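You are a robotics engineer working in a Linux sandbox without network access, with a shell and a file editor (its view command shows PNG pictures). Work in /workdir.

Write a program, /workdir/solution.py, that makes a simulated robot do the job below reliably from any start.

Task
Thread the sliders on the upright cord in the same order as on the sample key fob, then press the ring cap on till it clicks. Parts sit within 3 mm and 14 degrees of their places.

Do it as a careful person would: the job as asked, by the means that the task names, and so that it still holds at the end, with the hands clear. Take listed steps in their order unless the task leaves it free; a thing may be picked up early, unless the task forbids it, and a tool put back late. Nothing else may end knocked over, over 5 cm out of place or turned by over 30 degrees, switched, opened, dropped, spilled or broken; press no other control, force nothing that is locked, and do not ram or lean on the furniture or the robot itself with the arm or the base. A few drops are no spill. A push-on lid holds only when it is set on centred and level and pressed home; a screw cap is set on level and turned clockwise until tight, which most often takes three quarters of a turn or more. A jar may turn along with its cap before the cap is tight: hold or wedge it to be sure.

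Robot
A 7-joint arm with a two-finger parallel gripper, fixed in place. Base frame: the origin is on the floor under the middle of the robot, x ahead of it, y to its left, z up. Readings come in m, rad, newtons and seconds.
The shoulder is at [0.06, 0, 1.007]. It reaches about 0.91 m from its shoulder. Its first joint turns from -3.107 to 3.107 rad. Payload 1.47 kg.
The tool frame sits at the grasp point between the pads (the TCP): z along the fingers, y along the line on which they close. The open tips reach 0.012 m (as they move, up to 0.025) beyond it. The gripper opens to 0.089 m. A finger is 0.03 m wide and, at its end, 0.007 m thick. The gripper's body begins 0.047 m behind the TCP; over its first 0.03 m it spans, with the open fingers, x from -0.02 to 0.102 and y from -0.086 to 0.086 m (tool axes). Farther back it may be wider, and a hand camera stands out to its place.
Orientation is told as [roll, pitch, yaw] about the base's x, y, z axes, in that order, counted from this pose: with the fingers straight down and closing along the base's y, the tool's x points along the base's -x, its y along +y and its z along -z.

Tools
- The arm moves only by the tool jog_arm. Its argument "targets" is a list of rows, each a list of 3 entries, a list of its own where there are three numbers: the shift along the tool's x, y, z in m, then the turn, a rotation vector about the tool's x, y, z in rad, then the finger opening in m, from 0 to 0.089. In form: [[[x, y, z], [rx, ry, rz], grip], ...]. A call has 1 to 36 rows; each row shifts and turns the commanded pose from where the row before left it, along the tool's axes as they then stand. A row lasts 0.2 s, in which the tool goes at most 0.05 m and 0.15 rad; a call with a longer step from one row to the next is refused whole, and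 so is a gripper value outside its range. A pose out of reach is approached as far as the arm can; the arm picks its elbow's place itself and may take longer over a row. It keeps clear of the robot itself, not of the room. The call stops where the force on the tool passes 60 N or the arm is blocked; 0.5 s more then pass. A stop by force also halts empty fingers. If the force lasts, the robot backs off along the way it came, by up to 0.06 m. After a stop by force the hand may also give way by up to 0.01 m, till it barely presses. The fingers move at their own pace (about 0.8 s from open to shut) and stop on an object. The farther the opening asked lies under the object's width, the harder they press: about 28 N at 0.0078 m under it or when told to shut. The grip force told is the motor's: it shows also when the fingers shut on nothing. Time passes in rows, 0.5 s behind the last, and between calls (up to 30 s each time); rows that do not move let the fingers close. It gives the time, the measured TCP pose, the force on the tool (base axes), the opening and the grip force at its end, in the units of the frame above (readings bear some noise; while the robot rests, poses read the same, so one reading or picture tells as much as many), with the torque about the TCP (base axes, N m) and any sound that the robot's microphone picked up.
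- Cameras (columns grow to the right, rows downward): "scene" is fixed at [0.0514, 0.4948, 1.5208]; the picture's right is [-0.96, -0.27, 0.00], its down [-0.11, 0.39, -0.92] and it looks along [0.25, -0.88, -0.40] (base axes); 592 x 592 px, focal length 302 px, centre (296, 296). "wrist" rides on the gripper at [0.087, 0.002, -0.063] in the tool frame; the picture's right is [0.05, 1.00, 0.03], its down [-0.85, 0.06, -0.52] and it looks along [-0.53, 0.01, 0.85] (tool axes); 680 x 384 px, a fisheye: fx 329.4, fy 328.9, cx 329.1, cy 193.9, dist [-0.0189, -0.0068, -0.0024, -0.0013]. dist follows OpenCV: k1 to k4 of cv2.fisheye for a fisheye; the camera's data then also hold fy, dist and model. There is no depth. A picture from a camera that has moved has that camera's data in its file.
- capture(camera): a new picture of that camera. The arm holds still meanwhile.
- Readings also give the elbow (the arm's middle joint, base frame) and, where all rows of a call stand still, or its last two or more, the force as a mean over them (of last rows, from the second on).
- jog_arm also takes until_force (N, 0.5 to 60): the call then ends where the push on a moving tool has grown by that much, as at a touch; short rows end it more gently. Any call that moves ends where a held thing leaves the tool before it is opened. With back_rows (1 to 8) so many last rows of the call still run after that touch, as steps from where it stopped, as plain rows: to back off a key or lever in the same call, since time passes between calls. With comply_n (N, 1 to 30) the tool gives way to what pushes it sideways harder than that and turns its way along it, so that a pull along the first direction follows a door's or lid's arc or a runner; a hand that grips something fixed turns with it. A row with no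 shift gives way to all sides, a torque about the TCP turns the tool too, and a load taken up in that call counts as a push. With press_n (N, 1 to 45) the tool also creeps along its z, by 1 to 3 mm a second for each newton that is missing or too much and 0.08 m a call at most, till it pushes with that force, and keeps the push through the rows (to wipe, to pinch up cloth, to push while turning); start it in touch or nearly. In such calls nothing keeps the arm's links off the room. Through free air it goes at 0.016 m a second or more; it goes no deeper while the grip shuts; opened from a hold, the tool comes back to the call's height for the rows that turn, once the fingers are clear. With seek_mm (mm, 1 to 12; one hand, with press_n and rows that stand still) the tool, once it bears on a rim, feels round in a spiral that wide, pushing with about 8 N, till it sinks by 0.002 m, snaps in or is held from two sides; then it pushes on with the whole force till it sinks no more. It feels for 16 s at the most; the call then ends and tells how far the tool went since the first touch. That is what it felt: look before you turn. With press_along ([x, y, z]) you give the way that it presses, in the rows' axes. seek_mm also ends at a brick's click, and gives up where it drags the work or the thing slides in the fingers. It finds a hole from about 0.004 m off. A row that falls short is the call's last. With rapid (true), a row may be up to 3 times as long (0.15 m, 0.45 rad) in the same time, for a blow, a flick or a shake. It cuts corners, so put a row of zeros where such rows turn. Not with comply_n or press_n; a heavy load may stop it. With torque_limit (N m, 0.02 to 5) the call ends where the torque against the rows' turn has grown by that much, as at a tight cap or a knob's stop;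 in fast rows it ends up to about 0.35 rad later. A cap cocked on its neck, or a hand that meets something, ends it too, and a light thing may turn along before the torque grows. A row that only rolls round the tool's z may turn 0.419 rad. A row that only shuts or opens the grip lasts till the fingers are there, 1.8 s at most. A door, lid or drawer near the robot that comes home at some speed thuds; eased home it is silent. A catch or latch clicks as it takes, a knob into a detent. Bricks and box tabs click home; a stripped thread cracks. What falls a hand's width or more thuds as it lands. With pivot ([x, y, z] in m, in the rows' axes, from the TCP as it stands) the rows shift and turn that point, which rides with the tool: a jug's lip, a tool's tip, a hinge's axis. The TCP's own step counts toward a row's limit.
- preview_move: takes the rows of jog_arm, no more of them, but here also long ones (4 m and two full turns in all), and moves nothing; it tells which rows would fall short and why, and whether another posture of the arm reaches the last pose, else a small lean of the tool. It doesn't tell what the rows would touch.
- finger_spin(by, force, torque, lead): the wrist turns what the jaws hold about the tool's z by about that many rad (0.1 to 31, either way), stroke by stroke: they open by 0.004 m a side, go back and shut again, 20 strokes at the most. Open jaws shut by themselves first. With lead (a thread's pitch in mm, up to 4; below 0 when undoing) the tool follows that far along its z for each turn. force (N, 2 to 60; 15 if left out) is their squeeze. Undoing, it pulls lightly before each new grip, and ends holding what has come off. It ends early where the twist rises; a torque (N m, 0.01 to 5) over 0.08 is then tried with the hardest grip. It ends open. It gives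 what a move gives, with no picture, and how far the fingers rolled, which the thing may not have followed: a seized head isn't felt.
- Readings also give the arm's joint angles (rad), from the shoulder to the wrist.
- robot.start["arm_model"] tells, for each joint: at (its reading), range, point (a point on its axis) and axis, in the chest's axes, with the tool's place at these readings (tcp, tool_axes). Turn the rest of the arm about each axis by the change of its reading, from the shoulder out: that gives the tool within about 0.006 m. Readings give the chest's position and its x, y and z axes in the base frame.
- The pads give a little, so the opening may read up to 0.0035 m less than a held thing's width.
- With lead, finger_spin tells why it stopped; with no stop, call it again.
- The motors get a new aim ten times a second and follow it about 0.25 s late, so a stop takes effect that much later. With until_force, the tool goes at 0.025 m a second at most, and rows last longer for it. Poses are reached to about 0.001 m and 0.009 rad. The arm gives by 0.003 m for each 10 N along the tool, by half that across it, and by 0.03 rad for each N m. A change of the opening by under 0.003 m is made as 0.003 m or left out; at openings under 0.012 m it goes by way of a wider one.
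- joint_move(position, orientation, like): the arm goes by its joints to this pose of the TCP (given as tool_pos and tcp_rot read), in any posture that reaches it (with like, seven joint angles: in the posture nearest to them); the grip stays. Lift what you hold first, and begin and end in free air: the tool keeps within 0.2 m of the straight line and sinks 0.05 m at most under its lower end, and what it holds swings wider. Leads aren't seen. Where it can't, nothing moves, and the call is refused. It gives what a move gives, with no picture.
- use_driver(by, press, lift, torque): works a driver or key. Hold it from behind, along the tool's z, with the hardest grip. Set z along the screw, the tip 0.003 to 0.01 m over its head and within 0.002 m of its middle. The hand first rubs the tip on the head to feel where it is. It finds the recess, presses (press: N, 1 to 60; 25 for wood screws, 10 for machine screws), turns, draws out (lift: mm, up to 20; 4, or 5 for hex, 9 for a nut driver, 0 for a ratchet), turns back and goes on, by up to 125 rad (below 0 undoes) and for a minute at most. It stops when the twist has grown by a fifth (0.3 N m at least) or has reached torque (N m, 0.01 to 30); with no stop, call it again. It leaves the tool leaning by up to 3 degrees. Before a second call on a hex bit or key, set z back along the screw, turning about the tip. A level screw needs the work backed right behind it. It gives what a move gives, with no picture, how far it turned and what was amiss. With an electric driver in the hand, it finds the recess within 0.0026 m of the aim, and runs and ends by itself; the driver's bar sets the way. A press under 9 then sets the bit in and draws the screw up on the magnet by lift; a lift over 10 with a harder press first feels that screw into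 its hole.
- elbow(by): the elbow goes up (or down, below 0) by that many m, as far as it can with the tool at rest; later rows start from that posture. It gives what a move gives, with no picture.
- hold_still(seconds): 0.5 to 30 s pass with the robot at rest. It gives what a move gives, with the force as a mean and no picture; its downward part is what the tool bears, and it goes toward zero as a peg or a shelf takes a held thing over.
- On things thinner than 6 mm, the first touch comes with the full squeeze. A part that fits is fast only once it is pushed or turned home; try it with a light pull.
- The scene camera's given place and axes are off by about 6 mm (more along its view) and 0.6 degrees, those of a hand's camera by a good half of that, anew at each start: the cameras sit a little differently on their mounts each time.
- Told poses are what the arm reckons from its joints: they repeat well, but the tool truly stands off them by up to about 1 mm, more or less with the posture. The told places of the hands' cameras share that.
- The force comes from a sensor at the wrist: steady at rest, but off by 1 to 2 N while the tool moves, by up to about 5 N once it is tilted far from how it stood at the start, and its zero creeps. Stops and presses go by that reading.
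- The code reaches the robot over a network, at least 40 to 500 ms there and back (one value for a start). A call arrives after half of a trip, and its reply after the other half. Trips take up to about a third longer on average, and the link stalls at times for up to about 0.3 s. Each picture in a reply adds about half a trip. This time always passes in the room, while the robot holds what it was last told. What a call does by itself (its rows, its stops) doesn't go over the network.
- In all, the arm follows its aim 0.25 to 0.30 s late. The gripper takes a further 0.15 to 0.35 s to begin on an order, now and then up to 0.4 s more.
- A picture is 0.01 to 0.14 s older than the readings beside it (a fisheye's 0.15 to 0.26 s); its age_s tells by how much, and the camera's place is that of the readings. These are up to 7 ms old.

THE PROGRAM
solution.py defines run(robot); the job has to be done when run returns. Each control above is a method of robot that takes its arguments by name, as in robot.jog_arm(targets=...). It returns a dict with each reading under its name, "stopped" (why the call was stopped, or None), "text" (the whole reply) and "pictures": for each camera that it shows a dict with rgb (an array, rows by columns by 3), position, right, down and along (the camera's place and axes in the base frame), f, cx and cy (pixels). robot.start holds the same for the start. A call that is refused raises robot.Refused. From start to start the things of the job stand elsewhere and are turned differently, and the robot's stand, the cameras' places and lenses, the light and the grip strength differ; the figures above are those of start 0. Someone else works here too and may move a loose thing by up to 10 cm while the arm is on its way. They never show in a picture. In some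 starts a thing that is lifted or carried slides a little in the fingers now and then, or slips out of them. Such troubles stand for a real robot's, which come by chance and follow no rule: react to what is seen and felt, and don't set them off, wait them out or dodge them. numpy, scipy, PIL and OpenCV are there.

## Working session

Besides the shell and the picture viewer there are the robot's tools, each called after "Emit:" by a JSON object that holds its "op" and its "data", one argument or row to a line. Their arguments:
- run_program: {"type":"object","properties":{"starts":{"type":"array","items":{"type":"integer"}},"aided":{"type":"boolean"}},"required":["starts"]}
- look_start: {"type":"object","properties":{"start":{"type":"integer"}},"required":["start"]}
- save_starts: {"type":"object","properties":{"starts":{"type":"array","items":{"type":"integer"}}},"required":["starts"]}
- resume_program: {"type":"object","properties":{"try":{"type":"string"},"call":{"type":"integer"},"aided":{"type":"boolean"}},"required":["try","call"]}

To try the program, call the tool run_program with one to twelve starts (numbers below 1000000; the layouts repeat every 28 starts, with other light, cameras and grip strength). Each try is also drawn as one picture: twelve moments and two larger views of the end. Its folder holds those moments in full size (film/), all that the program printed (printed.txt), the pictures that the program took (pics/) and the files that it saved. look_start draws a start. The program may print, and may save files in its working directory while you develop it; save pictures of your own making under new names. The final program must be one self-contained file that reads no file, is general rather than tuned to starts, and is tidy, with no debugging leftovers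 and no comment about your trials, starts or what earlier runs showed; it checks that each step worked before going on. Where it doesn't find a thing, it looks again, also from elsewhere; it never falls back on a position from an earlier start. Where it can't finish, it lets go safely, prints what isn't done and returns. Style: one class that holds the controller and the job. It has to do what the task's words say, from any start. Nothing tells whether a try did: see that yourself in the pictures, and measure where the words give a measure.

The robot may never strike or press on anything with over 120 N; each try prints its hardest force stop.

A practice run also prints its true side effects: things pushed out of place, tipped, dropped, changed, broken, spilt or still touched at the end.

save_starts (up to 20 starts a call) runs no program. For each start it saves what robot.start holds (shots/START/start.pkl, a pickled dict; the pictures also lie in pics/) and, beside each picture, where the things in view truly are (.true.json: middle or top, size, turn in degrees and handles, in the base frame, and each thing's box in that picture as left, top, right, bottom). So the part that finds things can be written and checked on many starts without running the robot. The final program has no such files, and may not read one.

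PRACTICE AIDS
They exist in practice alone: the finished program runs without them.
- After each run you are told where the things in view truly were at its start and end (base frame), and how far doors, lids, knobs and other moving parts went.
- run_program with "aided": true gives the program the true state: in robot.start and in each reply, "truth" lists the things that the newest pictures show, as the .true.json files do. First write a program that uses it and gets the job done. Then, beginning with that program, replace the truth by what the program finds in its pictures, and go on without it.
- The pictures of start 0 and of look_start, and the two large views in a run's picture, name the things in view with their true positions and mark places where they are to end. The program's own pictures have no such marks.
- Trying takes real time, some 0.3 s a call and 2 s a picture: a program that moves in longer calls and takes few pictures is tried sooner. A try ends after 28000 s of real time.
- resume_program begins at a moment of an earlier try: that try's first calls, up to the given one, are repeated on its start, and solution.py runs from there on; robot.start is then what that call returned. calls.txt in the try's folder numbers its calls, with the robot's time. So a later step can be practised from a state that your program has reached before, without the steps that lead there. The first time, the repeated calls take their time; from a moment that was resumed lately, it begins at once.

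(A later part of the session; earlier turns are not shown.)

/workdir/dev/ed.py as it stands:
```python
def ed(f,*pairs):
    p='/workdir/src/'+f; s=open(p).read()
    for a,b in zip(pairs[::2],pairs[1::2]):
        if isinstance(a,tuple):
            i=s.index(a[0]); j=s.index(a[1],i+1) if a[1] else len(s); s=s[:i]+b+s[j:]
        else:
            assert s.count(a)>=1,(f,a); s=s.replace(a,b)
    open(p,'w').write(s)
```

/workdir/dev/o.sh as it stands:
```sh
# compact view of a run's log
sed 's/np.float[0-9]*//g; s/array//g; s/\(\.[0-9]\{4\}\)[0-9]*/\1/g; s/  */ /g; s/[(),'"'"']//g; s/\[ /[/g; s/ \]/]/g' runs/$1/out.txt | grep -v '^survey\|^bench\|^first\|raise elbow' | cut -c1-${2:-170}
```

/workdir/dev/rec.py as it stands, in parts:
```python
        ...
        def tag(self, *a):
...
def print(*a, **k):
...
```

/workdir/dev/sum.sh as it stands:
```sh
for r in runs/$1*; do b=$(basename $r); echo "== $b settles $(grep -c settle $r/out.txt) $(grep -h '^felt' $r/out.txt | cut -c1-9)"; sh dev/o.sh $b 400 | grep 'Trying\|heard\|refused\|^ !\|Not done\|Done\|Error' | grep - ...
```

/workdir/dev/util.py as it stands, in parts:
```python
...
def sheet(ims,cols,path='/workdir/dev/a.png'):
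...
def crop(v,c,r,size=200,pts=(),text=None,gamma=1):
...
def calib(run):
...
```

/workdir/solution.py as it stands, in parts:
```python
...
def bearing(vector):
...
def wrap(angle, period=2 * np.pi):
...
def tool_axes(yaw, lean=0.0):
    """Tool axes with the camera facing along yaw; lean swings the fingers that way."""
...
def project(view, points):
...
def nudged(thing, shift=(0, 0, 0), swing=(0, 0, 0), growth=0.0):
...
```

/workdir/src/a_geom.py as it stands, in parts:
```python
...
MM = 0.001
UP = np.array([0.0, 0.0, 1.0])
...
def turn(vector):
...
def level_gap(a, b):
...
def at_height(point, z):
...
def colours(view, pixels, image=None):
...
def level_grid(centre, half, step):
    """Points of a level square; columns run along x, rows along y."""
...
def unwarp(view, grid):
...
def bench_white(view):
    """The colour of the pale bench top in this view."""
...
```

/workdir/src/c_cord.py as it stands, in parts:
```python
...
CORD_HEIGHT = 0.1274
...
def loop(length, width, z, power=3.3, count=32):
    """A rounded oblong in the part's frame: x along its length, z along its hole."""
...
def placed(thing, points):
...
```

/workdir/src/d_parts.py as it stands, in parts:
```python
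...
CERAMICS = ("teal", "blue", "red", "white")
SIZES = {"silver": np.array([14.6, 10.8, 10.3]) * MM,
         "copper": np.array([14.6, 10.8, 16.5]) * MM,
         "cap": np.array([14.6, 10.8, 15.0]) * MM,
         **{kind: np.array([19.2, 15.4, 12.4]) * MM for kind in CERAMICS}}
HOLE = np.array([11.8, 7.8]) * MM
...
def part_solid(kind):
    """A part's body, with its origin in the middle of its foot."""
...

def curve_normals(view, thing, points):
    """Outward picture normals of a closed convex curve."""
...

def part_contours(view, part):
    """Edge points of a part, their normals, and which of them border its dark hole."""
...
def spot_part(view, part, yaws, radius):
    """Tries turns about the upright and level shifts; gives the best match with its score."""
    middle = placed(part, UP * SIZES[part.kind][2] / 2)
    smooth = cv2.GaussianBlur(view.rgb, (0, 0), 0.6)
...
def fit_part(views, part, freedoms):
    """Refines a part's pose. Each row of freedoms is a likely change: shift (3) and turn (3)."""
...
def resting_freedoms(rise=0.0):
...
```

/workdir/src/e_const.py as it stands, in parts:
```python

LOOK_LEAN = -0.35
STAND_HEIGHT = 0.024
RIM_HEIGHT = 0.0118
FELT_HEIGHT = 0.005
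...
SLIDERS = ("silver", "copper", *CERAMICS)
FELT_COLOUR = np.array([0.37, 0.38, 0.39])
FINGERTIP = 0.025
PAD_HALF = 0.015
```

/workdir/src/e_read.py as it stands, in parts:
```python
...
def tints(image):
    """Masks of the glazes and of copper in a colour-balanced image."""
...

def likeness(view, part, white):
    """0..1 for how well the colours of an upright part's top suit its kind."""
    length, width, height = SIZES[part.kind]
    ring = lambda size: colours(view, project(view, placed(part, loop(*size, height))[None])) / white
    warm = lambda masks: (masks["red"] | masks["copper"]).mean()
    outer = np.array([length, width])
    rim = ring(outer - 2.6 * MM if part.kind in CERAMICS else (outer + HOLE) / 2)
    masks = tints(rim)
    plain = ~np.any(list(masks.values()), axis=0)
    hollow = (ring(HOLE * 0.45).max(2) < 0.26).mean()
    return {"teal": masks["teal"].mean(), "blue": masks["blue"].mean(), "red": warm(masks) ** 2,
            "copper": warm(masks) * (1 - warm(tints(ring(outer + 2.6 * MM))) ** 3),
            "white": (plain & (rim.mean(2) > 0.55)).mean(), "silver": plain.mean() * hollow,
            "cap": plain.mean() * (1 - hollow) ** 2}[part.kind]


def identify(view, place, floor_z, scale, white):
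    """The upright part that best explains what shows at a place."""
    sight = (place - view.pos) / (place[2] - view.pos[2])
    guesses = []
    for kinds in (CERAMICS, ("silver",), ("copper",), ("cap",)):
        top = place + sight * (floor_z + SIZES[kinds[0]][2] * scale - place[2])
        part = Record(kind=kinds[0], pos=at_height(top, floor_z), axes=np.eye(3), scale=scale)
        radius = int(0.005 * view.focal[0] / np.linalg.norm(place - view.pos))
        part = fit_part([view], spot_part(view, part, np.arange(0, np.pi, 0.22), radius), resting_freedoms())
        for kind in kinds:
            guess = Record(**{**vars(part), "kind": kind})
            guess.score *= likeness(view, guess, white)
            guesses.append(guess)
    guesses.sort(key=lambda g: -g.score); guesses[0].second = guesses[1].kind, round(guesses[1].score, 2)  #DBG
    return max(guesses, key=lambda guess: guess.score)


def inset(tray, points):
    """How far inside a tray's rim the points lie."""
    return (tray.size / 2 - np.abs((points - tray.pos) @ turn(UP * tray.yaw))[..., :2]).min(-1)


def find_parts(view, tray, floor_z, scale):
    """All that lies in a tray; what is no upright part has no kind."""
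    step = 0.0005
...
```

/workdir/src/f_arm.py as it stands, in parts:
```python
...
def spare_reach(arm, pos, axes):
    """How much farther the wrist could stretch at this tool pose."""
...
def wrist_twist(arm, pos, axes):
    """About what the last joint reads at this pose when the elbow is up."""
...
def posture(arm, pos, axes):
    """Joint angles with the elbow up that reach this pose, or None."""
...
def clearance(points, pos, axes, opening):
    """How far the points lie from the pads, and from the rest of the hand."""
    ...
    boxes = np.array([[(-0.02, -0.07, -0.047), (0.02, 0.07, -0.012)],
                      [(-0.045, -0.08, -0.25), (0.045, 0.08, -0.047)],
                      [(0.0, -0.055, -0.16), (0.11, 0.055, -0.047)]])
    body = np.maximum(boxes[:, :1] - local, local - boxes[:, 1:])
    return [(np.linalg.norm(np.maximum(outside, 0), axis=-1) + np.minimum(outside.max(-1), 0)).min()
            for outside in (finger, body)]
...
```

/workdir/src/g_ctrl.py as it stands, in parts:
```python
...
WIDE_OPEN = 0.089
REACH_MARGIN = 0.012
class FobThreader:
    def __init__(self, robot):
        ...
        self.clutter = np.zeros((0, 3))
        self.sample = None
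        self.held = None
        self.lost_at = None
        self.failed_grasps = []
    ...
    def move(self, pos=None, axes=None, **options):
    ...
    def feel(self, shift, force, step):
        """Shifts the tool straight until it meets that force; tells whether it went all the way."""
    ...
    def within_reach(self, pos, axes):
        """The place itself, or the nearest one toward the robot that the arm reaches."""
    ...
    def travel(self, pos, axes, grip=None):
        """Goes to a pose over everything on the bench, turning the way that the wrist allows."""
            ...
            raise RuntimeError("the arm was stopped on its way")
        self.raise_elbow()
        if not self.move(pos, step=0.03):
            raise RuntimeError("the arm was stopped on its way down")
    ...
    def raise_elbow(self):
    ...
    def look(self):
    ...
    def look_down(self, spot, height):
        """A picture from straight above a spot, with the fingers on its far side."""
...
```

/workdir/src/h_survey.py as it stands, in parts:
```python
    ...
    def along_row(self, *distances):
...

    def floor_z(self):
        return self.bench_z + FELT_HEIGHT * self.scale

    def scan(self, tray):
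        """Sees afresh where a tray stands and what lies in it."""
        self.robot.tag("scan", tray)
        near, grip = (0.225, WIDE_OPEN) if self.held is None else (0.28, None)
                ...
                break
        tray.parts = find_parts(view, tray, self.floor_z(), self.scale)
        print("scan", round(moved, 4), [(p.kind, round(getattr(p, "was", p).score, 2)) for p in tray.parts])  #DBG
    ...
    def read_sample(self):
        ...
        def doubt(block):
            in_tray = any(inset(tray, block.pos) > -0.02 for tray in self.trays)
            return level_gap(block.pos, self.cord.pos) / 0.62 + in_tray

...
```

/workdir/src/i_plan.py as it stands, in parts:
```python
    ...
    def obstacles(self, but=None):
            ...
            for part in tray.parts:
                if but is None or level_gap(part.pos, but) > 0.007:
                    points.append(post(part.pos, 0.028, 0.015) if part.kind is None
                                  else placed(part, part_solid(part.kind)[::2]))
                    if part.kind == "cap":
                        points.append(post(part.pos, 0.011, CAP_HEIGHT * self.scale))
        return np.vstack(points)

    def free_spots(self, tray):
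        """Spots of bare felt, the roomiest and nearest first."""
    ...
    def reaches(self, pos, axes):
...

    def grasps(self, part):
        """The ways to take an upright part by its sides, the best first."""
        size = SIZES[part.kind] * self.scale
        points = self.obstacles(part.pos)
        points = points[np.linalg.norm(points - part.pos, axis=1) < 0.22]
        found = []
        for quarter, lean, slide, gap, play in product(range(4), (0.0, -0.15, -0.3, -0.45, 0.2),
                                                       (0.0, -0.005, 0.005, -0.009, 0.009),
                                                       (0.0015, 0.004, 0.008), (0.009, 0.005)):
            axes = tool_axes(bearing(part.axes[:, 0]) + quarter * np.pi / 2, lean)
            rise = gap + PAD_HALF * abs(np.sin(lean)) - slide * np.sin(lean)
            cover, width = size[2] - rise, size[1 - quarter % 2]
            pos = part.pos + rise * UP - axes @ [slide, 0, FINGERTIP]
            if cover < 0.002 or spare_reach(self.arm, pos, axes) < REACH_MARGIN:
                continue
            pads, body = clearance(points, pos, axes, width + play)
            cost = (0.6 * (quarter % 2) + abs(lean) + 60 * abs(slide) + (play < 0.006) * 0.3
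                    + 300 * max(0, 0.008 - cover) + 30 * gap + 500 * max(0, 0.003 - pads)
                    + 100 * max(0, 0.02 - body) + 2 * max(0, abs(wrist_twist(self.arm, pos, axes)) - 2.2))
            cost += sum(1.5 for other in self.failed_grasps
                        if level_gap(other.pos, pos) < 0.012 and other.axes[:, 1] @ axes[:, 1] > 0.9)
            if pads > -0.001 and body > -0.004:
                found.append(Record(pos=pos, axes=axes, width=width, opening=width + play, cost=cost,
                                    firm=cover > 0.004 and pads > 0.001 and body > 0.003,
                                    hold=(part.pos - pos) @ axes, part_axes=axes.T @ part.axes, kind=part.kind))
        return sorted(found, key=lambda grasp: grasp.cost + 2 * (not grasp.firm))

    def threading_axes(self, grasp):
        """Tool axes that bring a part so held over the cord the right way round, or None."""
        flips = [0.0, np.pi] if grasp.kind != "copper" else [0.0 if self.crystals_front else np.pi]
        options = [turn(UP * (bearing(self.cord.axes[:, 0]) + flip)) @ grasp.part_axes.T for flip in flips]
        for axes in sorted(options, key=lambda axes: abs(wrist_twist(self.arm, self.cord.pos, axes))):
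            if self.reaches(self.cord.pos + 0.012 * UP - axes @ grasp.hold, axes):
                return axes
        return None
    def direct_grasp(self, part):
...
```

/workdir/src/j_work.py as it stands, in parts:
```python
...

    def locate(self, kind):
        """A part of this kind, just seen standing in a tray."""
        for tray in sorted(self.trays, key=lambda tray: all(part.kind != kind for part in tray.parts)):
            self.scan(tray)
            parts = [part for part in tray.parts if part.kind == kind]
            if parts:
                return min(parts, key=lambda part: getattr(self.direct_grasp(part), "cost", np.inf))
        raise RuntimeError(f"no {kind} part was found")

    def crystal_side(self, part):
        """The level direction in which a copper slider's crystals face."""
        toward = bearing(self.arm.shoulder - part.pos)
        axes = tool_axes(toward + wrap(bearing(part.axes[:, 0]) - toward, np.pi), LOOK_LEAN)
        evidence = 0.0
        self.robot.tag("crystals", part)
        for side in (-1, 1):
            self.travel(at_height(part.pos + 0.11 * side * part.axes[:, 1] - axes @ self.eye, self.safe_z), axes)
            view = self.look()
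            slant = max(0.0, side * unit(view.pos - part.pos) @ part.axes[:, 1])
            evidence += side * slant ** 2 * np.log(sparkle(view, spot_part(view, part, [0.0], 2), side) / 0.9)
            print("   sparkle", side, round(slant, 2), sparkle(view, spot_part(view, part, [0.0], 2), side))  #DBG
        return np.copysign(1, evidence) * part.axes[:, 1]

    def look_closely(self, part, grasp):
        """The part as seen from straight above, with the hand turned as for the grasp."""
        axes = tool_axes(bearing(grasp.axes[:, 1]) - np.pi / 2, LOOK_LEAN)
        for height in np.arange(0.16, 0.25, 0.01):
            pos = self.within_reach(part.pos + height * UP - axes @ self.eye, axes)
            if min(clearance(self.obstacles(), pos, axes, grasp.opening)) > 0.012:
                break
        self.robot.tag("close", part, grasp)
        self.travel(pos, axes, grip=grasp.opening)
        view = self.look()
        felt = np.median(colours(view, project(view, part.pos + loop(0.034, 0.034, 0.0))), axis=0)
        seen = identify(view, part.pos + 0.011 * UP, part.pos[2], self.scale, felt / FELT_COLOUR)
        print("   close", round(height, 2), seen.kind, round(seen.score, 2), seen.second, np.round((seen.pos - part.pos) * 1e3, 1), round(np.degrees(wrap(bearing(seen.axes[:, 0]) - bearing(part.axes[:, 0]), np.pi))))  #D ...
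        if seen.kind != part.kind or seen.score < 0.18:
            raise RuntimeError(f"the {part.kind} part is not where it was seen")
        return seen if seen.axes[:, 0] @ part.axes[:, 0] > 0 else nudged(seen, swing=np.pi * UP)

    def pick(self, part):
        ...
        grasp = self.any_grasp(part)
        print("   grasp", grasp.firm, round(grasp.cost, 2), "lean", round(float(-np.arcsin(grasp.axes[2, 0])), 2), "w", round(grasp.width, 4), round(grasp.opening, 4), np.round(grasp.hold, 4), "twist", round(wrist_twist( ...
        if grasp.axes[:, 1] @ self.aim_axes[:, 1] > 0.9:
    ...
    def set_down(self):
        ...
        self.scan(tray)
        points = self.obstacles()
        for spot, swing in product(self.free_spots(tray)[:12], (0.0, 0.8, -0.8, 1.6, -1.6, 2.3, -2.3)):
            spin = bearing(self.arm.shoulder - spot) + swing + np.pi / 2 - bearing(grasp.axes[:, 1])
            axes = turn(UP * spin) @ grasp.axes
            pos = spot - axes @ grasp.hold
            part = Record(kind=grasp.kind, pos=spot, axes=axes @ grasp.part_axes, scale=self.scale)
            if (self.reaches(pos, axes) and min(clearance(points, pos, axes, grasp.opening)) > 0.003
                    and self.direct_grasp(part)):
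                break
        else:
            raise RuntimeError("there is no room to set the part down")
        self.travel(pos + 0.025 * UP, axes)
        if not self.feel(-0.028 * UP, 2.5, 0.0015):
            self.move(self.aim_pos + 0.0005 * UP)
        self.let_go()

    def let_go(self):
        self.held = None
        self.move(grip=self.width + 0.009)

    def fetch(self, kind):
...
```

```bash
cd /workdir && python3 - <<'E'
exec(open('dev/ed.py').read())
ed('g_ctrl.py','''        self.sample = None
''','''        self.sample = None
        self.crystals_front = True
''')
E
sed -i 's/-\.7))/-1.0))/' dev/drop.py; cat src/*.py dev/drop.py dev/rec.py > solution.py
cat > dev/strays.py <<'E'
exec(open('dev/util.py').read())
ims=[]
for run in sorted(glob.glob('runs/019*')):
    V,c,m=calib(run)
    for v in V:
        if v.tag[0]=='stray':
            t=v.tag[1]; ims.append(crop(v,project(v,np.array(t['centre'])),45,150,text='%s %d'%(t['name'][:6],t['tilt']),gamma=.7))
sheet(ims,9)
E
```

```text
(no output)
```

Emit:
{"op": "run_program", "data": {
  "starts": [117,126],
  "aided": true
}}

```text
start 117: the program ran to its end; ended at 450 s after 258 calls; force stops 0; side effects: fob slider0 on the floor; fob slider1 was dropped, not set down; picture: runs/019_start117/film.png
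truly, at the start (base frame, m): silver grooved slider middle [0.564, 0.208, 0.802], turned 43.0 degrees; teal ceramic slider middle [0.647, 0.1, 0.803], turned -70.0 degrees; white ceramic slider middle [0.619, 0.19, 0.803], turned -57.0 degrees; copper crystal slider middle [0.618, -0.222, 0.805], turned -15.0 degrees; red ceramic slider middle [0.677, -0.191, 0.803], turned -53.0 degrees; teal ceramic slider middle [0.57, 0.146, 0.803], turned 46.0 degrees; silver grooved slider middle [0.642, -0.268, 0.801], turned -23.0 degrees; ring cap middle [0.608, -0.268, 0.809], turned 49.0 degrees
truly, at the end (base frame, m): teal ceramic slider middle [0.695, -0.187, 0.804], turned 88.0 degrees; white ceramic slider middle [0.596, -0.009, 0.8], turned -94.0 degrees; red ceramic slider middle [0.829, -0.012, 0.8], turned -55.0 degrees; teal ceramic slider middle [0.549, 0.142, 0.803], turned 72.0 degrees; silver grooved slider middle [0.572, 0.11, 0.802], turned 120.0 degrees; blue ceramic slider middle [0.584, 0.089, 0.803], turned -62.0 degrees; bead tray middle [0.598, 0.143, 0.797], turned -71.0 degrees; upright leather cord middle [0.657, -0.09, 0.86], turned -85.0 degrees; bronze ribbed magnetic clasp half middle [0.786, 0.086, 0.798], turned -105.0 degrees; bronze plain magnetic clasp half middle [0.789, 0.097, 0.798], turned -110.0 degrees; silver plain magnetic clasp half middle [0.821, 0.155, 0.798], turned -77.0 degrees; silver ribbed magnetic clasp half middle [0.825, 0.144, 0.798], turned -73.0 degrees; glue cap middle [0.843, 0.002, 0.861], turned -46.0 degrees; glue bottle middle [0.843, 0.002, 0.832], turned -46.0 degrees; findings tray middle [0.636, -0.233, 0.797], turned -98.0 degrees; polishing cloth middle [0.838, -0.107, 0.793], its own corners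 [[0.763, -0.056, 0.793], [0.788, -0.176, 0.795], [0.91, -0.157, 0.793], [0.885, -0.037, 0.793]], 100% lying open
truly, parts that move: turntable switch slides from 0 (shut) to 23 (open) mm: 0 at the start, 0 to 0 on the way, 0 at the end; turntable plate turns from 0 (shut) to 360 (open) degrees: 0 at the start, 0 to 0 on the way, 0 at the end

start 126: the program ran to its end; ended at 427 s after 261 calls; force stops 0; side effects: fob slider0 on the floor; fob slider4 on the floor; picture: runs/019_start126/film.png
truly, at the start (base frame, m): silver grooved slider middle [0.508, 0.036, 0.817], turned 80.0 degrees; teal ceramic slider middle [0.479, -0.397, 0.818], turned 47.0 degrees; white ceramic slider middle [0.557, -0.086, 0.818], turned 102.0 degrees; copper crystal slider middle [0.469, -0.438, 0.82], turned 119.0 degrees; red ceramic slider middle [0.549, 0.037, 0.818], turned -20.0 degrees; teal ceramic slider middle [0.499, -0.019, 0.818], turned 173.0 degrees; silver grooved slider middle [0.42, -0.376, 0.817], turned 100.0 degrees; ring cap middle [0.431, -0.464, 0.824], turned 59.0 degrees; blue ceramic slider middle [0.495, -0.088, 0.818], turned -93.0 degrees; bead tray middle [0.523, -0.038, 0.813], turned -93.0 degrees; upright leather cord middle [0.56, -0.227, 0.877], turned -97.0 degrees; glue cap middle [0.731, -0.127, 0.878], turned -108.0 degrees; bronze ribbed magnetic clasp half middle [0.689, -0.088, 0.812], turned -152.0 degrees; silver ribbed magnetic clasp half middle [0.711, -0.008, 0.812], turned -116.0 degrees; silver plain magnetic clasp half middle [0.716, 0.002, 0.812], turned -102.0 degrees
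truly, at the end (base frame, m): teal ceramic slider middle [0.479, -0.397, 0.818], turned 47.0 degrees; copper crystal slider middle [0.698, -0.224, 0.813], turned -174.0 degrees; teal ceramic slider middle [0.497, -0.052, 0.818], turned 170.0 degrees; silver grooved slider middle [0.411, 0.031, 0.812], turned -39.0 degrees; ring cap middle [0.87, -0.214, 0.812], turned -125.0 degrees; blue ceramic slider middle [0.471, -0.295, 0.815], turned -8.0 degrees; upright leather cord middle [0.56, -0.227, 0.877], turned -97.0 degrees; findings tray middle [0.465, -0.417, 0.812], turned -89.0 degrees; bead tray middle [0.522, -0.038, 0.813], turned -94.0 degrees; sample key fob middle [0.476, -0.562, 0.879], turned -104.0 degrees; glue cap middle [0.731, -0.127, 0.878], turned -108.0 degrees; polishing cloth middle [0.735, -0.279, 0.807], its own corners [[0.673, -0.213, 0.807], [0.671, -0.336, 0.808], [0.794, -0.343, 0.807], [0.795, -0.219, 0.807]], 100% lying open; bronze ribbed magnetic clasp half middle [0.689, -0.088, 0.812], turned -152.0 degrees; glue bottle middle [0.731, -0.127, 0.849], turned -108.0 degrees; bronze plain magnetic clasp half middle [0.699, -0.083, 0.812], turned -138.0 degrees; leather bangle middle [0.754, -0.419, 0.814], turned -24.0 degrees
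truly, parts that move: turntable switch slides from 0 (shut) to 25 (open) mm: 0 at the start, 0 to 0 on the way, 0 at the end; turntable plate turns from 0 (shut) to 360 (open) degrees: 0 at the start, 0 to 0 on the way, 0 at the end
```

```bash
cd /workdir && grep -h "resync\|^the\|^no" runs/019*/out.txt | head; python3 dev/strays.py
```

```text
   resync [-0.7 -1.5 -0.9] [0.003 0.002 0.001]
```

View /workdir/dev/a.png

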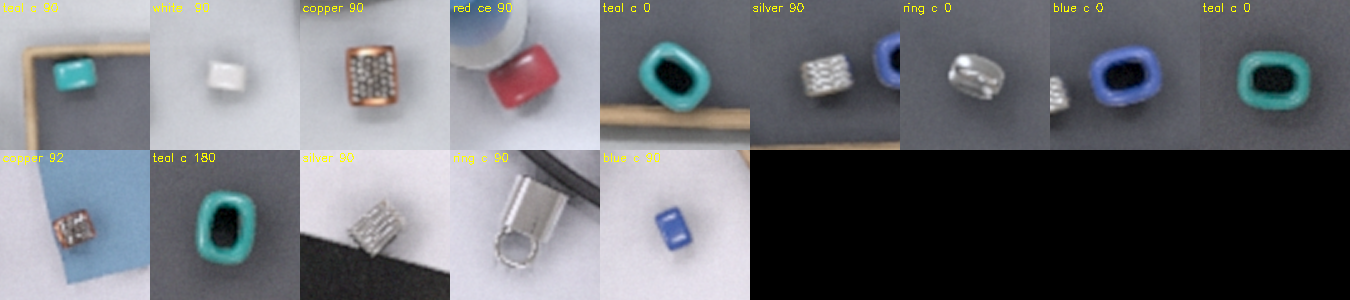

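```bash
cd /workdir && python3 - <<'E'
exec(open('dev/ed.py').read())
ed('e_read.py',
('def likeness(','def inset('),'''def likeness(view, part, white):
    """0..1 for how well the colours on top of a part suit its kind and posture."""
    length, width, height = SIZES[part.kind]
    ring = lambda size: colours(view, project(view, placed(part, top + loop(*size, 0) @ frame)[None])) / white
    warm = lambda masks: (masks["red"] | masks["copper"]).mean()
    upward = int(np.argmax(part.axes[2]))
    frame = np.roll(np.eye(3), 2 - upward, axis=0)
    top, outer = (height * UP + SIZES[part.kind] * frame[2]) / 2, frame[:2] @ SIZES[part.kind]
    rim = ring(outer - 2.6 * MM if part.kind in CERAMICS else outer - 1.45 * MM)
    masks = tints(rim)
    plain = ~np.any(list(masks.values()), axis=0)
    hollow = (ring(HOLE * 0.45).max(2) < 0.26).mean()
    colour = {"teal": masks["teal"].mean(), "blue": masks["blue"].mean(), "red": warm(masks) ** 2,
              "copper": warm(masks) * (1 - warm(tints(ring(outer + 2.6 * MM))) ** 3),
              "white": (plain & (rim.mean(2) > 0.55)).mean(), "silver": plain.mean(), "cap": plain.mean()}
    if part.kind == "cap" or not is_upright(part):
        return colour[part.kind] * (1 - hollow) ** 2
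    return colour[part.kind] * (hollow if part.kind == "silver" else min(1.0, 2 * hollow))


def is_upright(part):
    return part.axes[2, 2] > 0.9


def identify(view, place, floor_z, scale, white, toppled=None):
    """The part that best explains what shows at a place; only the kind named may lie toppled."""
    sight = (place - view.pos) / (place[2] - view.pos[2])
    radius = int(0.005 * view.focal[0] / np.linalg.norm(place - view.pos))
    postures = [(kinds, np.eye(3), radius, np.pi) for kinds in (CERAMICS, ["silver"], ["copper"], ["cap"])]
    if toppled is not None:
        postures += [([toppled], turn(np.array(axis) * np.pi / 2), 2 * radius, 2 * np.pi)
                     for axis in ([1, 0, 0], [0, -1, 0])]
    guesses = []
    for kinds, axes, search, yaw_range in postures:
        size = SIZES[kinds[0]] * scale
        depth = size @ axes[2]
        middle = at_height(place + sight * (floor_z + depth - place[2]), floor_z + depth / 2)
        part = Record(kind=kinds[0], pos=middle - size[2] / 2 * axes[:, 2], axes=axes, scale=scale, floor_z=floor_z)
        part = fit_part([view], spot_part(view, part, np.arange(0, yaw_range, 0.22), search), resting_freedoms())
        for kind in kinds:
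            guess = Record(**{**vars(part), "kind": kind})
            guess.score *= likeness(view, guess, white)
            guesses.append(guess)
    guesses.sort(key=lambda g: -g.score); guesses[0].second = guesses[1].kind, round(guesses[1].score, 2)  #DBG
    return max(guesses, key=lambda guess: guess.score)


def lumpiness(view, grid):
    """How much each point of a millimetre grid is ringed by edges, and whether the view shows it."""
    image, seen = unwarp(view, grid)
    slopes = np.array(np.gradient(np.log(cv2.GaussianBlur(image, (0, 0), 1.0) + 60), axis=(0, 1)))
    slopes /= np.hypot(np.hypot(*slopes), 0.02)
    a, b, c = (cv2.GaussianBlur(p.mean(2), (0, 0), 7) for p in (slopes[0] ** 2, slopes[0] * slopes[1], slopes[1] ** 2))
    return (a + c) / 2 - np.hypot((a - c) / 2, b), seen


def new_lumps(view, earlier, z):
    """Places of small things at height z where one of the earlier views showed none."""
    grid = level_grid(at_height(view.pos, z), 0.16, MM)
    now, seen = lumpiness(view, grid)
    before = np.min([np.where(shown, then, 1.0) for then, shown in (lumpiness(old, grid) for old in earlier)], axis=0)
    return grid[seen & (now == ndimage.maximum_filter(now, 21)) & (now > 3 * before + 0.03)]


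''')
E
cat > dev/t1.py <<'E'
exec(open('dev/util.py').read())
ims=[]
for run in sorted(glob.glob('runs/019*')):
    V,c,m=calib(run); bz=c.pos[2]-CORD_HEIGHT*c.scale
    early=[v for v in V[1:] if v.tag[0] in('start','cord','cal')]
    T=[v.tag[1] for v in V if v.tag[0]=='stray']
    kind=lambda t:[k for k in SIZES if k in t['name']][0]
    for v in [v for v in V if v.tag[0]=='bench'][::2]:
        t0=time.time(); L=new_lumps(v,early,bz+.01)
        print(len(L),'%.1fs'%(time.time()-t0),[(kind(t),round(min([level_gap(p,t['centre']) for p in L])*1e3)) for t in T if np.abs(t['centre']-v.pos)[:2].max()<.16])
    for v in V:
        if v.tag[0]=='stray':
            t=v.tag[1]; p=np.array(t['centre']); t0=time.time()
            g=identify(v,p+[.002,-.002,.005],t['foot_top_z'][0],c.scale,bench_white(v),kind(t))
            ims.append(crop(v,project(v,p),40,150,[project(v,placed(g,part_contours(v,g)[0]))],text='%s%d %.2f %s %.2f'%(g.kind[:3],np.argmax(g.axes[2]),g.score,g.second[0][:3],g.second[1]),gamma=.7))
print(time.time()-t0)
sheet(ims,7)
E
rm dev/a.png; python3 dev/t1.py
```

```text
9 0.4s [('white', 6), ('teal', 6), ('silver', 14), ('blue', 11)]
9 0.3s [('teal', 14), ('white', 7)]
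12 0.3s [('teal', 7), ('copper', 10), ('cap', 115)]
7 0.3s [('teal', 4)]
9 0.3s [('copper', 18), ('blue', 8)]
11 0.3s [('teal', 60), ('blue', 7)]
0.2755155563354492
```

View /workdir/dev/a.png

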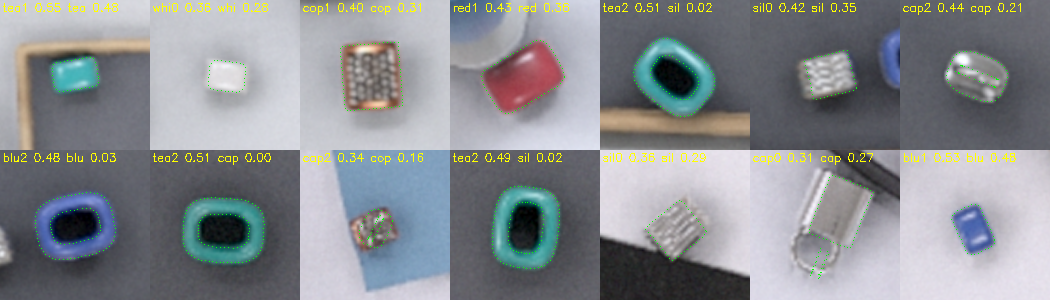

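```bash
cd /workdir && python3 - <<'E'
exec(open('dev/ed.py').read())
ed('e_read.py',
('def likeness(','def lumpiness('),'''def is_upright(part):
    return part.axes[2, 2] > 0.9


def likeness(view, part, white):
    """0..1 for how well the colours on top of a part suit its kind and posture."""
    frame = np.eye(3)[[0, 1, 2] if is_upright(part) else [0, 2, 1]]
    top, outer = SIZES[part.kind] * (UP + frame[2]) / 2, frame[:2] @ SIZES[part.kind]

    def ring(size):
        return colours(view, project(view, placed(part, top + loop(*size, 0) @ frame))[None]) / white

    def warmth(masks):
        return (masks["red"] | masks["copper"]).mean()

    rim = ring(outer - (2.6 if part.kind in CERAMICS else 1.45) * MM)
    masks = tints(rim)
    plain = ~np.any(list(masks.values()), axis=0)
    colour = {"teal": masks["teal"].mean(), "blue": masks["blue"].mean(), "red": warmth(masks) ** 2,
              "copper": warmth(masks) * (1 - warmth(tints(ring(outer + 2.6 * MM))) ** 3),
              "white": (plain & (rim.mean(2) > 0.55)).mean(), "silver": plain.mean(), "cap": plain.mean()}
    hollow = (ring(HOLE * 0.45).max(2) < 0.26).mean()
    likeness.hollow = hollow  #DBG
    if part.kind == "cap" or not is_upright(part):
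        return colour[part.kind] * (1 - hollow) ** 2
    return colour[part.kind] * (hollow if part.kind == "silver" else min(1.0, 2 * hollow))


def identify(view, place, floor_z, scale, white, toppled=None):
    """The part that best explains what shows at a place; only the kind named may lie toppled."""
    sight = (place - view.pos) / (place[2] - view.pos[2])
    radius = int(0.005 * view.focal[0] / np.linalg.norm(place - view.pos))
    postures = [(kinds, np.eye(3), radius, np.pi) for kinds in (CERAMICS, ["silver"], ["copper"], ["cap"])]
    if toppled is not None:
        postures.append(([toppled], turn([np.pi / 2, 0, 0]), 2 * radius, 2 * np.pi))
    guesses = []
    for kinds, axes, search, yaw_range in postures:
        size = SIZES[kinds[0]] * scale
        depth = size @ axes[2]
        middle = at_height(place + sight * (floor_z + depth - place[2]), floor_z + depth / 2)
        part = Record(kind=kinds[0], pos=middle - size[2] / 2 * axes[:, 2], axes=axes, scale=scale)
        part = fit_part([view], spot_part(view, part, np.arange(0, yaw_range, 0.22), search), resting_freedoms())
        for kind in kinds:
            guess = Record(**{**vars(part), "kind": kind})
            guess.score *= likeness(view, guess, white)
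            guess.hollow = likeness.hollow  #DBG
            guesses.append(guess)
    guesses.sort(key=lambda g: -g.score); guesses[0].second = guesses[1].kind, round(guesses[1].score, 2)  #DBG
    return max(guesses, key=lambda guess: guess.score)


''',
'(0, 0), 7) for p','(0, 0), 10) for p','3 * before + 0.03','2.5 * before + 0.025')
E
rm dev/a.png; python3 dev/t1.py; python3 - <<'E'
exec(open('dev/util.py').read())
from multiprocessing import Pool
def one(run):
    V,c,m=calib(run); R=[]
    fl=float(re.findall(r'felt .*\] (\S+)',open(run+'/out.txt').read())[0])+.0006
    for v in [v for v in V if v.tag[0]=='scan'][:2]:
        R+=[(p.kind,round(p.score,2),p.hollow) for p in find_parts(v,v.tag[1],fl,c.scale) if p.kind]
    for v in [v for v in V if v.tag[0]=='close']:
        part=v.tag[1]; felt = np.median(colours(v, project(v, part.pos + loop(0.034, 0.034, 0.0))), axis=0)
        p=identify(v,part.pos+.011*UP,part.pos[2],c.scale,felt/FELT_COLOUR,part.kind)
        R.append(('close '+p.kind+('' if is_upright(p) else ' LYING'),round(p.score-p.second[1],2),p.hollow))
    return R
R=sum(Pool(4).map(one,sorted(glob.glob('runs/01[67]*'))),[])
for k in sorted({r[0] for r in R}): print(k,len([r for r in R if r[0]==k]),min(r[1] for r in R if r[0]==k),min(r[2] for r in R if r[0]==k))
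E
```

```text
6 0.4s [('white', 7), ('teal', 2), ('silver', 8), ('blue', 17)]
7 0.4s [('teal', 13), ('white', 9)]
9 0.4s [('teal', 10), ('copper', 12), ('cap', 127)]
5 0.4s [('teal', 1)]
6 0.4s [('copper', 22), ('blue', 4)]
8 0.4s [('teal', 59), ('blue', 6)]
0.2525975704193115
blue 11 0.37 0.75
cap 11 0.32 0.0
close cap 11 0.2 0.0
close copper 12 0.31 1.0
close red 12 0.18 0.46875
close silver 24 0.5 1.0
close teal 24 0.37 1.0
close white 11 0.26 0.53125
copper 11 0.29 1.0
red 11 0.39 0.46875
silver 22 0.4 1.0
teal 22 0.44 0.65625
white 11 0.45 0.40625
```

View /workdir/dev/a.png

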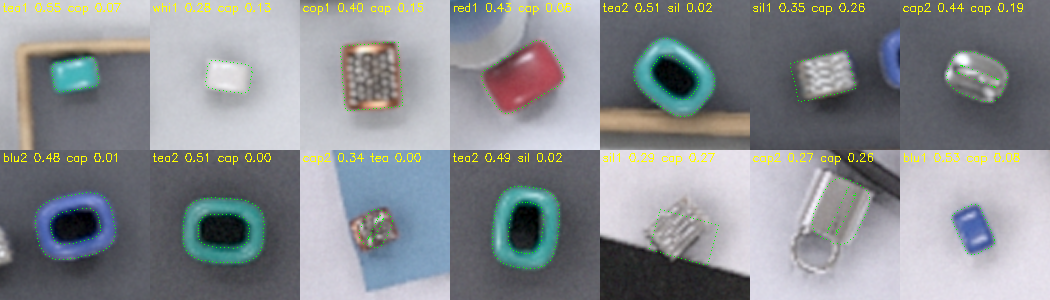

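```bash
cd /workdir && python3 - <<'E'
exec(open('dev/ed.py').read())
ed('e_read.py',
('    if part.kind == "cap" or not is_upright(part):','\n\ndef identify'),'''    if part.kind == "cap":
        return colour["cap"] * (1 - hollow) ** 2
    hollow = hollow if part.kind == "silver" else min(1.0, 3 * hollow)
    return colour[part.kind] * (hollow if is_upright(part) else 1 - hollow)
''')
ed('d_parts.py','def curve_normals(','''def middle_of(part):
    return placed(part, UP * SIZES[part.kind][2] / 2)


def curve_normals(''','middle = placed(part, UP * SIZES[part.kind][2] / 2)','middle = middle_of(part)')
ed('e_const.py','LOOK_LEAN = -0.35','LOOK_LEAN = -0.35\nTIPPING_LEAN = -1.15')
ed('g_ctrl.py','''        self.raise_elbow()
        if not''','''        if axes[2, 2] < -0.7:
            self.raise_elbow()
        if not''')
ed('h_survey.py','''    def floor_z(self):
        return self.bench_z + FELT_HEIGHT * self.scale
''','''    def floor_z(self):
        return self.bench_z + FELT_HEIGHT * self.scale

    def in_tray(self, place, margin=0.0):
        return any(inset(tray, place) > -margin for tray in self.trays)
''',
'''            in_tray = any(inset(tray, block.pos) > -0.02 for tray in self.trays)
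            return level_gap(block.pos, self.cord.pos) / 0.62 + in_tray''','''            return level_gap(block.pos, self.cord.pos) / 0.62 + self.in_tray(block.pos, 0.02)''')
ed('i_plan.py',
'level_gap(part.pos, but) > 0.007:','level_gap(part.pos, but) > (0.007 if part.kind in SLIDERS else 0.011):',
('    def grasps(self, part):','    def threading_axes'),'''    def grasps(self, part):
        """The ways to take a part by its sides, the best first."""
        if is_upright(part):
            size, yaw, quarters = SIZES[part.kind] * self.scale, bearing(part.axes[:, 0]), range(4)
            leans, best_slide = (0.0, -0.15, -0.3, -0.45, 0.2), 0.0
        else:
            size, yaw, quarters = np.roll(SIZES[part.kind], 1) * self.scale, bearing(-part.axes[:, 2]), (0, 2)
            leans, best_slide = (0.08, 0.0, -0.15, -0.3, -0.45), -0.009
        foot = middle_of(part) - size[2] / 2 * UP
        points = self.obstacles(foot)
        points = points[np.linalg.norm(points - foot, axis=1) < 0.22]
        found = []
        for quarter, lean, slide, gap, play in product(quarters, leans, (0.0, -0.005, 0.005, -0.009, 0.009),
                                                       (0.0015, 0.004, 0.008), (0.009, 0.005)):
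            axes = tool_axes(yaw + quarter * np.pi / 2, lean)
            rise = gap + PAD_HALF * abs(np.sin(lean)) - slide * np.sin(lean)
            cover, width = size[2] - rise, size[1 - quarter % 2]
            pos = foot + rise * UP - axes @ [slide, 0, FINGERTIP]
            if cover < 0.002 or spare_reach(self.arm, pos, axes) < REACH_MARGIN:
                continue
            pads, body = clearance(points, pos, axes, width + play)
            tips = not is_upright(part) and lean >= 0 and (part.kind != "cap" or quarter == 0)
            cost = (0.6 * (quarter % 2) + abs(lean - leans[0]) + 60 * abs(slide - best_slide) - 3 * tips
                    + (play < 0.006) * 0.3 + 300 * max(0, 0.008 - cover) + 30 * gap + 500 * max(0, 0.003 - pads)
                    + 100 * max(0, 0.02 - body) + 2 * max(0, abs(wrist_twist(self.arm, pos, axes)) - 2.2))
            cost += sum(1.5 for other in self.failed_grasps
                        if level_gap(other.pos, pos) < 0.012 and other.axes[:, 1] @ axes[:, 1] > 0.9)
            if pads > -0.001 and body > -0.004:
                found.append(Record(kind=part.kind, pos=pos, axes=axes, width=width, opening=width + play,
                                    hold=(part.pos - pos) @ axes, part_axes=axes.T @ part.axes, cost=cost, tips=tips,
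                                    firm=is_upright(part) and cover > 0.004 and pads > 0.001 and body > 0.003))
        return sorted(found, key=lambda grasp: grasp.cost + 2 * (not grasp.firm))

''')
ed('f_arm.py','np.minimum(outside.max(-1), 0)).min()','np.minimum(outside.max(-1), 0)).min(initial=1.0)',
'[(-0.045, -0.08, -0.25), (0.045, 0.08, -0.047)]','[(-0.02, -0.08, -0.077), (0.045, 0.08, -0.047)],\n                      [(-0.045, -0.08, -0.35), (0.045, 0.08, -0.077)]')
ed('j_work.py',
('    def locate(self, kind):','    def crystal_side'),'''    def locate(self, kind):
        """A part of this kind, just seen standing in a tray, or else toppled or astray."""
        trays = sorted(self.trays, key=lambda tray: all(part.kind != kind for part in tray.parts))
        for tray in trays:
            self.scan(tray)
            parts = [part for part in tray.parts if part.kind == kind]
            if parts:
                return min(parts, key=lambda part: getattr(self.direct_grasp(part), "cost", np.inf))
        for view, places in self.hiding_places():
            guesses = [self.recognise(view, place, kind) for place in places]
            print("   strays", [(g.kind, round(g.score, 2)) for g in guesses])  #DBG
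            for guess in sorted(guesses, key=lambda guess: -guess.score):
                if guess.kind == kind and guess.score > 0.2:
                    part = self.look_closely(guess, bearing(self.arm.shoulder - guess.pos), WIDE_OPEN)
                    if part is not None:
                        return part
        raise RuntimeError(f"no {kind} part was found")

    def hiding_places(self):
        """Yields views with the places in them where a missing part may be: trays first, then the bench."""
        for tray in self.trays:
            yield tray.view, [part.pos for part in tray.parts if part.kind not in SLIDERS]
        spots = [spot + behind * self.cord.axes[:, 1] for spot in self.along_row(0.0, 0.25, -0.25)
                 for behind in (-0.06, 0.14)]
        for spot in sorted(spots, key=lambda spot: level_gap(spot, self.last_place)):
            self.move(grip=WIDE_OPEN)
            view = self.look_down(at_height(spot, self.bench_z), 0.29)
            places = new_lumps(view, self.overviews, self.bench_z + 0.011)
            yield view, [place for place in places if not self.in_tray(place)]

    def recognise(self, view, place, kind):
        """The part at a place in a tray or on the bench; one of this kind may lie toppled."""
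        foot, white = at_height(place, self.bench_z), bench_white(view)
        if self.in_tray(place):
            foot = at_height(place, self.floor_z())
            white = np.median(colours(view, project(view, foot + loop(0.034, 0.034, 0.0))), axis=0) / FELT_COLOUR
        return identify(view, foot + 0.011 * UP, foot[2], self.scale, white, kind)

''',
('    def look_closely(self','        print("   grasp"'),'''    def look_closely(self, part, yaw, opening):
        """The part as seen from straight above with the hand so turned, or None if it isn't there."""
        axes = tool_axes(yaw, LOOK_LEAN)
        for height in np.arange(0.155, 0.25, 0.01):
            pos = self.within_reach(middle_of(part) + height * UP - axes @ self.eye, axes)
            if min(clearance(self.obstacles(), pos, axes, opening)) > 0.012:
                break
        self.robot.tag("close", part, None)
        self.travel(pos, axes, grip=opening)
        seen = self.recognise(self.look(), middle_of(part), part.kind)
        print("   close", round(height, 2), seen.kind, is_upright(seen), round(seen.score, 2), seen.second, np.round((seen.pos - part.pos) * 1e3, 1), round(np.degrees(wrap(bearing(seen.axes[:, 0]) - bearing(part.axes[:, 0]), np.pi))))  #DBG
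        if seen.kind != part.kind or seen.score < 0.18:
            return None
        if is_upright(seen) and seen.axes[:, 0] @ part.axes[:, 0] < 0:
            return nudged(seen, swing=np.pi * UP)
        return seen

    def pick(self, part):
        kind, self.last_place = part.kind, part.pos
        if kind == "copper" and is_upright(part) and self.crystal_side(part) @ part.axes[:, 1] > 0:
            part = nudged(part, swing=np.pi * UP)
        grasp = self.any_grasp(part)
        part = self.look_closely(part, bearing(grasp.axes[:, 1]) - np.pi / 2, grasp.opening)
        if part is None:
            raise RuntimeError(f"the {kind} part is not where it was seen")
        grasp = self.any_grasp(part)
''',
'self.lost_at','self.last_place',
('        points = self.obstacles()\n        for spot, swing','        self.let_go()\n\n    def let_go'),'''        points = self.obstacles()
        lean = TIPPING_LEAN if grasp.tips else -np.arcsin(grasp.axes[2, 0])
        corners = np.vstack([grasp.hold + self.scale * part_solid(grasp.kind) @ grasp.part_axes.T,
                             [-PAD_HALF, 0, FINGERTIP], [PAD_HALF, 0, FINGERTIP]])
        swings = (0.7, -0.7, 0.35, -0.35, 1.1, -1.1) if grasp.tips else (0.0, 0.8, -0.8, 1.6, -1.6, 2.3, -2.3)
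        for spot, swing in product(self.free_spots(tray)[:20], swings):
            axes = tool_axes(bearing(self.arm.shoulder - spot) + swing, lean)
            pos = at_height(spot - axes @ grasp.hold, spot[2] - (corners @ axes[2]).min())
            part = Record(kind=grasp.kind, pos=pos + axes @ grasp.hold, axes=axes @ grasp.part_axes, scale=self.scale)
            if self.reaches(pos, axes) and min(clearance(points, pos, axes, grasp.opening)) > 0.003:
                if grasp.tips or self.direct_grasp(part) or any(other.tips for other in self.grasps(part)):
                    break
        else:
            raise RuntimeError("there is no room to set the part down")
        self.travel(pos + 0.025 * UP, axes)
        print("   set down", grasp.tips, swing, self.reply["joint angles"])  #DBG
        if not self.feel(-0.028 * UP, 2.5, 0.0015):
            self.move(self.aim_pos + 0.0005 * UP)
        print("   at", np.round((self.pos - pos) * 1e3, 1))  #DBG
''')
ed('g_ctrl.py','self.lost_at = None','self.last_place = self.pos')
ed('h_survey.py','tray.parts = find_parts(','tray.view, tray.parts = view, find_parts(')
E
cat > dev/drop.py <<'E'

_pick=FobThreader.pick; _n=[]
def pick(self,part):
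    _pick(self,part); k=len(self.threaded)
    if k in _n or k==5: return
    _n.append(k); c=self.cord
    tray=min(self.trays,key=lambda t:level_gap(t.pos,part.pos))
    spot=self.free_spots(tray)[0] if k not in(2,6) else at_height(c.pos-.085*c.axes[:,1],self.bench_z)
    self.travel(spot+.06*UP,tool_axes(bearing(self.arm.shoulder-spot),-1.0),None)
    self.move(spot+.022*UP-self.aim_axes@self.held.hold)
    self.let_go(); self.held=Record(kind=part.kind); self.lose()
FobThreader.pick=pick
E
cat src/*.py dev/drop.py dev/rec.py > solution.py; python3 -c "import solution"
```

```text
(no output)
```

Emit:
{"op": "run_program", "data": {
  "starts": [121,122],
  "aided": true
}}

```text
start 121: the program ran to its end; ended at 892 s after 441 calls; force stops 0; side effects: none; picture: runs/020_start121/film.png
truly, at the start (base frame, m): silver grooved slider middle [0.522, -0.039, 0.813], turned 16.0 degrees; teal ceramic slider middle [0.626, -0.4, 0.814], turned -137.0 degrees; copper crystal slider middle [0.658, -0.462, 0.816], turned -99.0 degrees; red ceramic slider middle [0.537, -0.102, 0.814], turned 105.0 degrees; teal ceramic slider middle [0.588, 0.014, 0.814], turned -32.0 degrees; silver grooved slider middle [0.571, -0.447, 0.813], turned -177.0 degrees; ring cap middle [0.599, -0.486, 0.82], turned -25.0 degrees; upright leather cord middle [0.625, -0.265, 0.873], turned -90.0 degrees
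truly, at the end (base frame, m): silver grooved slider middle [0.625, -0.264, 0.836], turned -92.0 degrees; teal ceramic slider middle [0.626, -0.4, 0.814], turned -137.0 degrees; white ceramic slider middle [0.529, -0.26, 0.813], turned -112.0 degrees; copper crystal slider middle [0.658, -0.462, 0.816], turned -99.0 degrees; red ceramic slider middle [0.537, -0.102, 0.814], turned 105.0 degrees; teal ceramic slider middle [0.625, -0.265, 0.848], turned 79.0 degrees; silver grooved slider middle [0.571, -0.447, 0.813], turned -177.0 degrees; ring cap middle [0.599, -0.486, 0.82], turned -25.0 degrees; bronze plain magnetic clasp half middle [0.738, -0.064, 0.809], turned -111.0 degrees; bronze ribbed magnetic clasp half middle [0.735, -0.076, 0.809], turned -105.0 degrees; bronze plain end cap middle [0.714, 0.101, 0.808], turned -32.0 degrees; silver plain magnetic clasp half middle [0.81, -0.036, 0.809], turned -84.0 degrees; silver ribbed magnetic clasp half middle [0.813, -0.047, 0.809], turned -78.0 degrees; bead tray middle [0.574, -0.064, 0.808], turned -66.0 degrees; silver engraved end cap middle [0.845, 0.027, 0.808], turned 18.0 degrees; glue cap middle [0.807, -0.191, 0.874], turned -81.0 degrees
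truly, parts that move: turntable switch slides from 0 (shut) to 25 (open) mm: 0 at the start, 0 to 0 on the way, 0 at the end; turntable plate turns from 0 (shut) to 360 (open) degrees: -0 at the start, -0 to -0 on the way, -0 at the end
line 1433, in add
    self.fetch(kind)
    ~~~~~~~~~~^^^^^^
  File "solution.py", line 1351, in fetch
    self.pick(self.locate(kind))
              ~~~~~~~~~~~^^^^^^
  File "solution.py", line 1225, in locate
    raise RuntimeError(f"no {kind} part was found")
RuntimeError: no white part was found

start 122: the program ran to its end; ended at 932 s after 484 calls; force stops 0; side effects: none; picture: runs/020_start122/film.png
truly, at the start (base frame, m): silver grooved slider middle [0.561, 0.185, 0.81], turned -104.0 degrees; teal ceramic slider middle [0.639, 0.136, 0.811], turned -148.0 degrees; white ceramic slider middle [0.706, -0.235, 0.811], turned 52.0 degrees; copper crystal slider middle [0.673, -0.259, 0.813], turned 84.0 degrees; red ceramic slider middle [0.571, 0.142, 0.811], turned 93.0 degrees; teal ceramic slider middle [0.616, 0.215, 0.811], turned 22.0 degrees; silver grooved slider middle [0.653, -0.193, 0.81], turned -135.0 degrees; ring cap middle [0.713, -0.264, 0.817], turned 53.0 degrees; findings tray middle [0.681, -0.234, 0.806], turned -79.0 degrees; upright leather cord middle [0.667, -0.073, 0.866], turned -83.0 degrees; sample key fob middle [0.675, -0.405, 0.868], turned -99.0 degrees
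truly, at the end (base frame, m): silver grooved slider middle [0.593, 0.175, 0.81], turned -71.0 degrees; teal ceramic slider middle [0.667, -0.074, 0.842], turned 97.0 degrees; white ceramic slider middle [0.667, -0.073, 0.854], turned 101.0 degrees; copper crystal slider middle [0.645, -0.208, 0.812], turned -66.0 degrees; red ceramic slider middle [0.571, 0.141, 0.811], turned 93.0 degrees; teal ceramic slider middle [0.554, 0.197, 0.814], turned -67.0 degrees; silver grooved slider middle [0.667, -0.074, 0.831], turned -81.0 degrees; ring cap middle [0.713, -0.264, 0.817], turned 53.0 degrees; silver engraved end cap middle [0.783, 0.25, 0.805], turned 6.0 degrees; bead tray middle [0.613, 0.153, 0.806], turned -73.0 degrees; bronze plain magnetic clasp half middle [0.811, 0.124, 0.806], turned -49.0 degrees; bronze ribbed magnetic clasp half middle [0.816, 0.115, 0.806], turned -63.0 degrees; glue cap middle [0.859, 0.056, 0.867], turned -18.0 degrees; blue ceramic slider middle [0.602, 0.099, 0.811], turned -73.0 degrees; silver plain magnetic clasp half middle [0.866, 0.159, 0.806], turned -10.0 degrees; bronze plain end cap middle [0.781, 0.323, 0.805], turned -75.0 degrees
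truly, parts that move: turntable switch slides from 0 (shut) to 26 (open) mm: 0 at the start, 0 to 0 on the way, 0 at the end; turntable plate turns from 0 (shut) to 360 (open) degrees: 0 at the start, 0 to 0 on the way, 0 at the end
ine 1433, in add
    self.fetch(kind)
    ~~~~~~~~~~^^^^^^
  File "solution.py", line 1351, in fetch
    self.pick(self.locate(kind))
              ~~~~~~~~~~~^^^^^^
  File "solution.py", line 1225, in locate
    raise RuntimeError(f"no {kind} part was found")
RuntimeError: no copper part was found
```

```bash
cd /workdir && sh dev/sum.sh 020 | grep -v push
```

```text
== 020_start121 settles 8 felt -2.5
      1 Trying again: the fingers did not close on the silver part.
      1 Trying again: the silver part slipped out of the fingers.
      1 Trying again: the teal part slipped out of the fingers.
      1 Trying again: the white part slipped out of the fingers.
      1 Trying again: no white part was found.
      1 Trying again: the white part lies where the fingers cannot take it.
      3 Trying again: no white part was found.
      1  raise RuntimeErrorf"no {kind} part was found"
      1 RuntimeError: no white part was found
== 020_start122 settles 19 felt 0.0 
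      1 Trying again: the silver part slipped out of the fingers.
      1 Trying again: the teal part slipped out of the fingers.
      1 Trying again: the white part slipped out of the fingers.
      1 Trying again: the copper part slipped out of the fingers.
      5 Trying again: no copper part was found.
      1  raise RuntimeErrorf"no {kind} part was found"
      1 RuntimeError: no copper part was found
```

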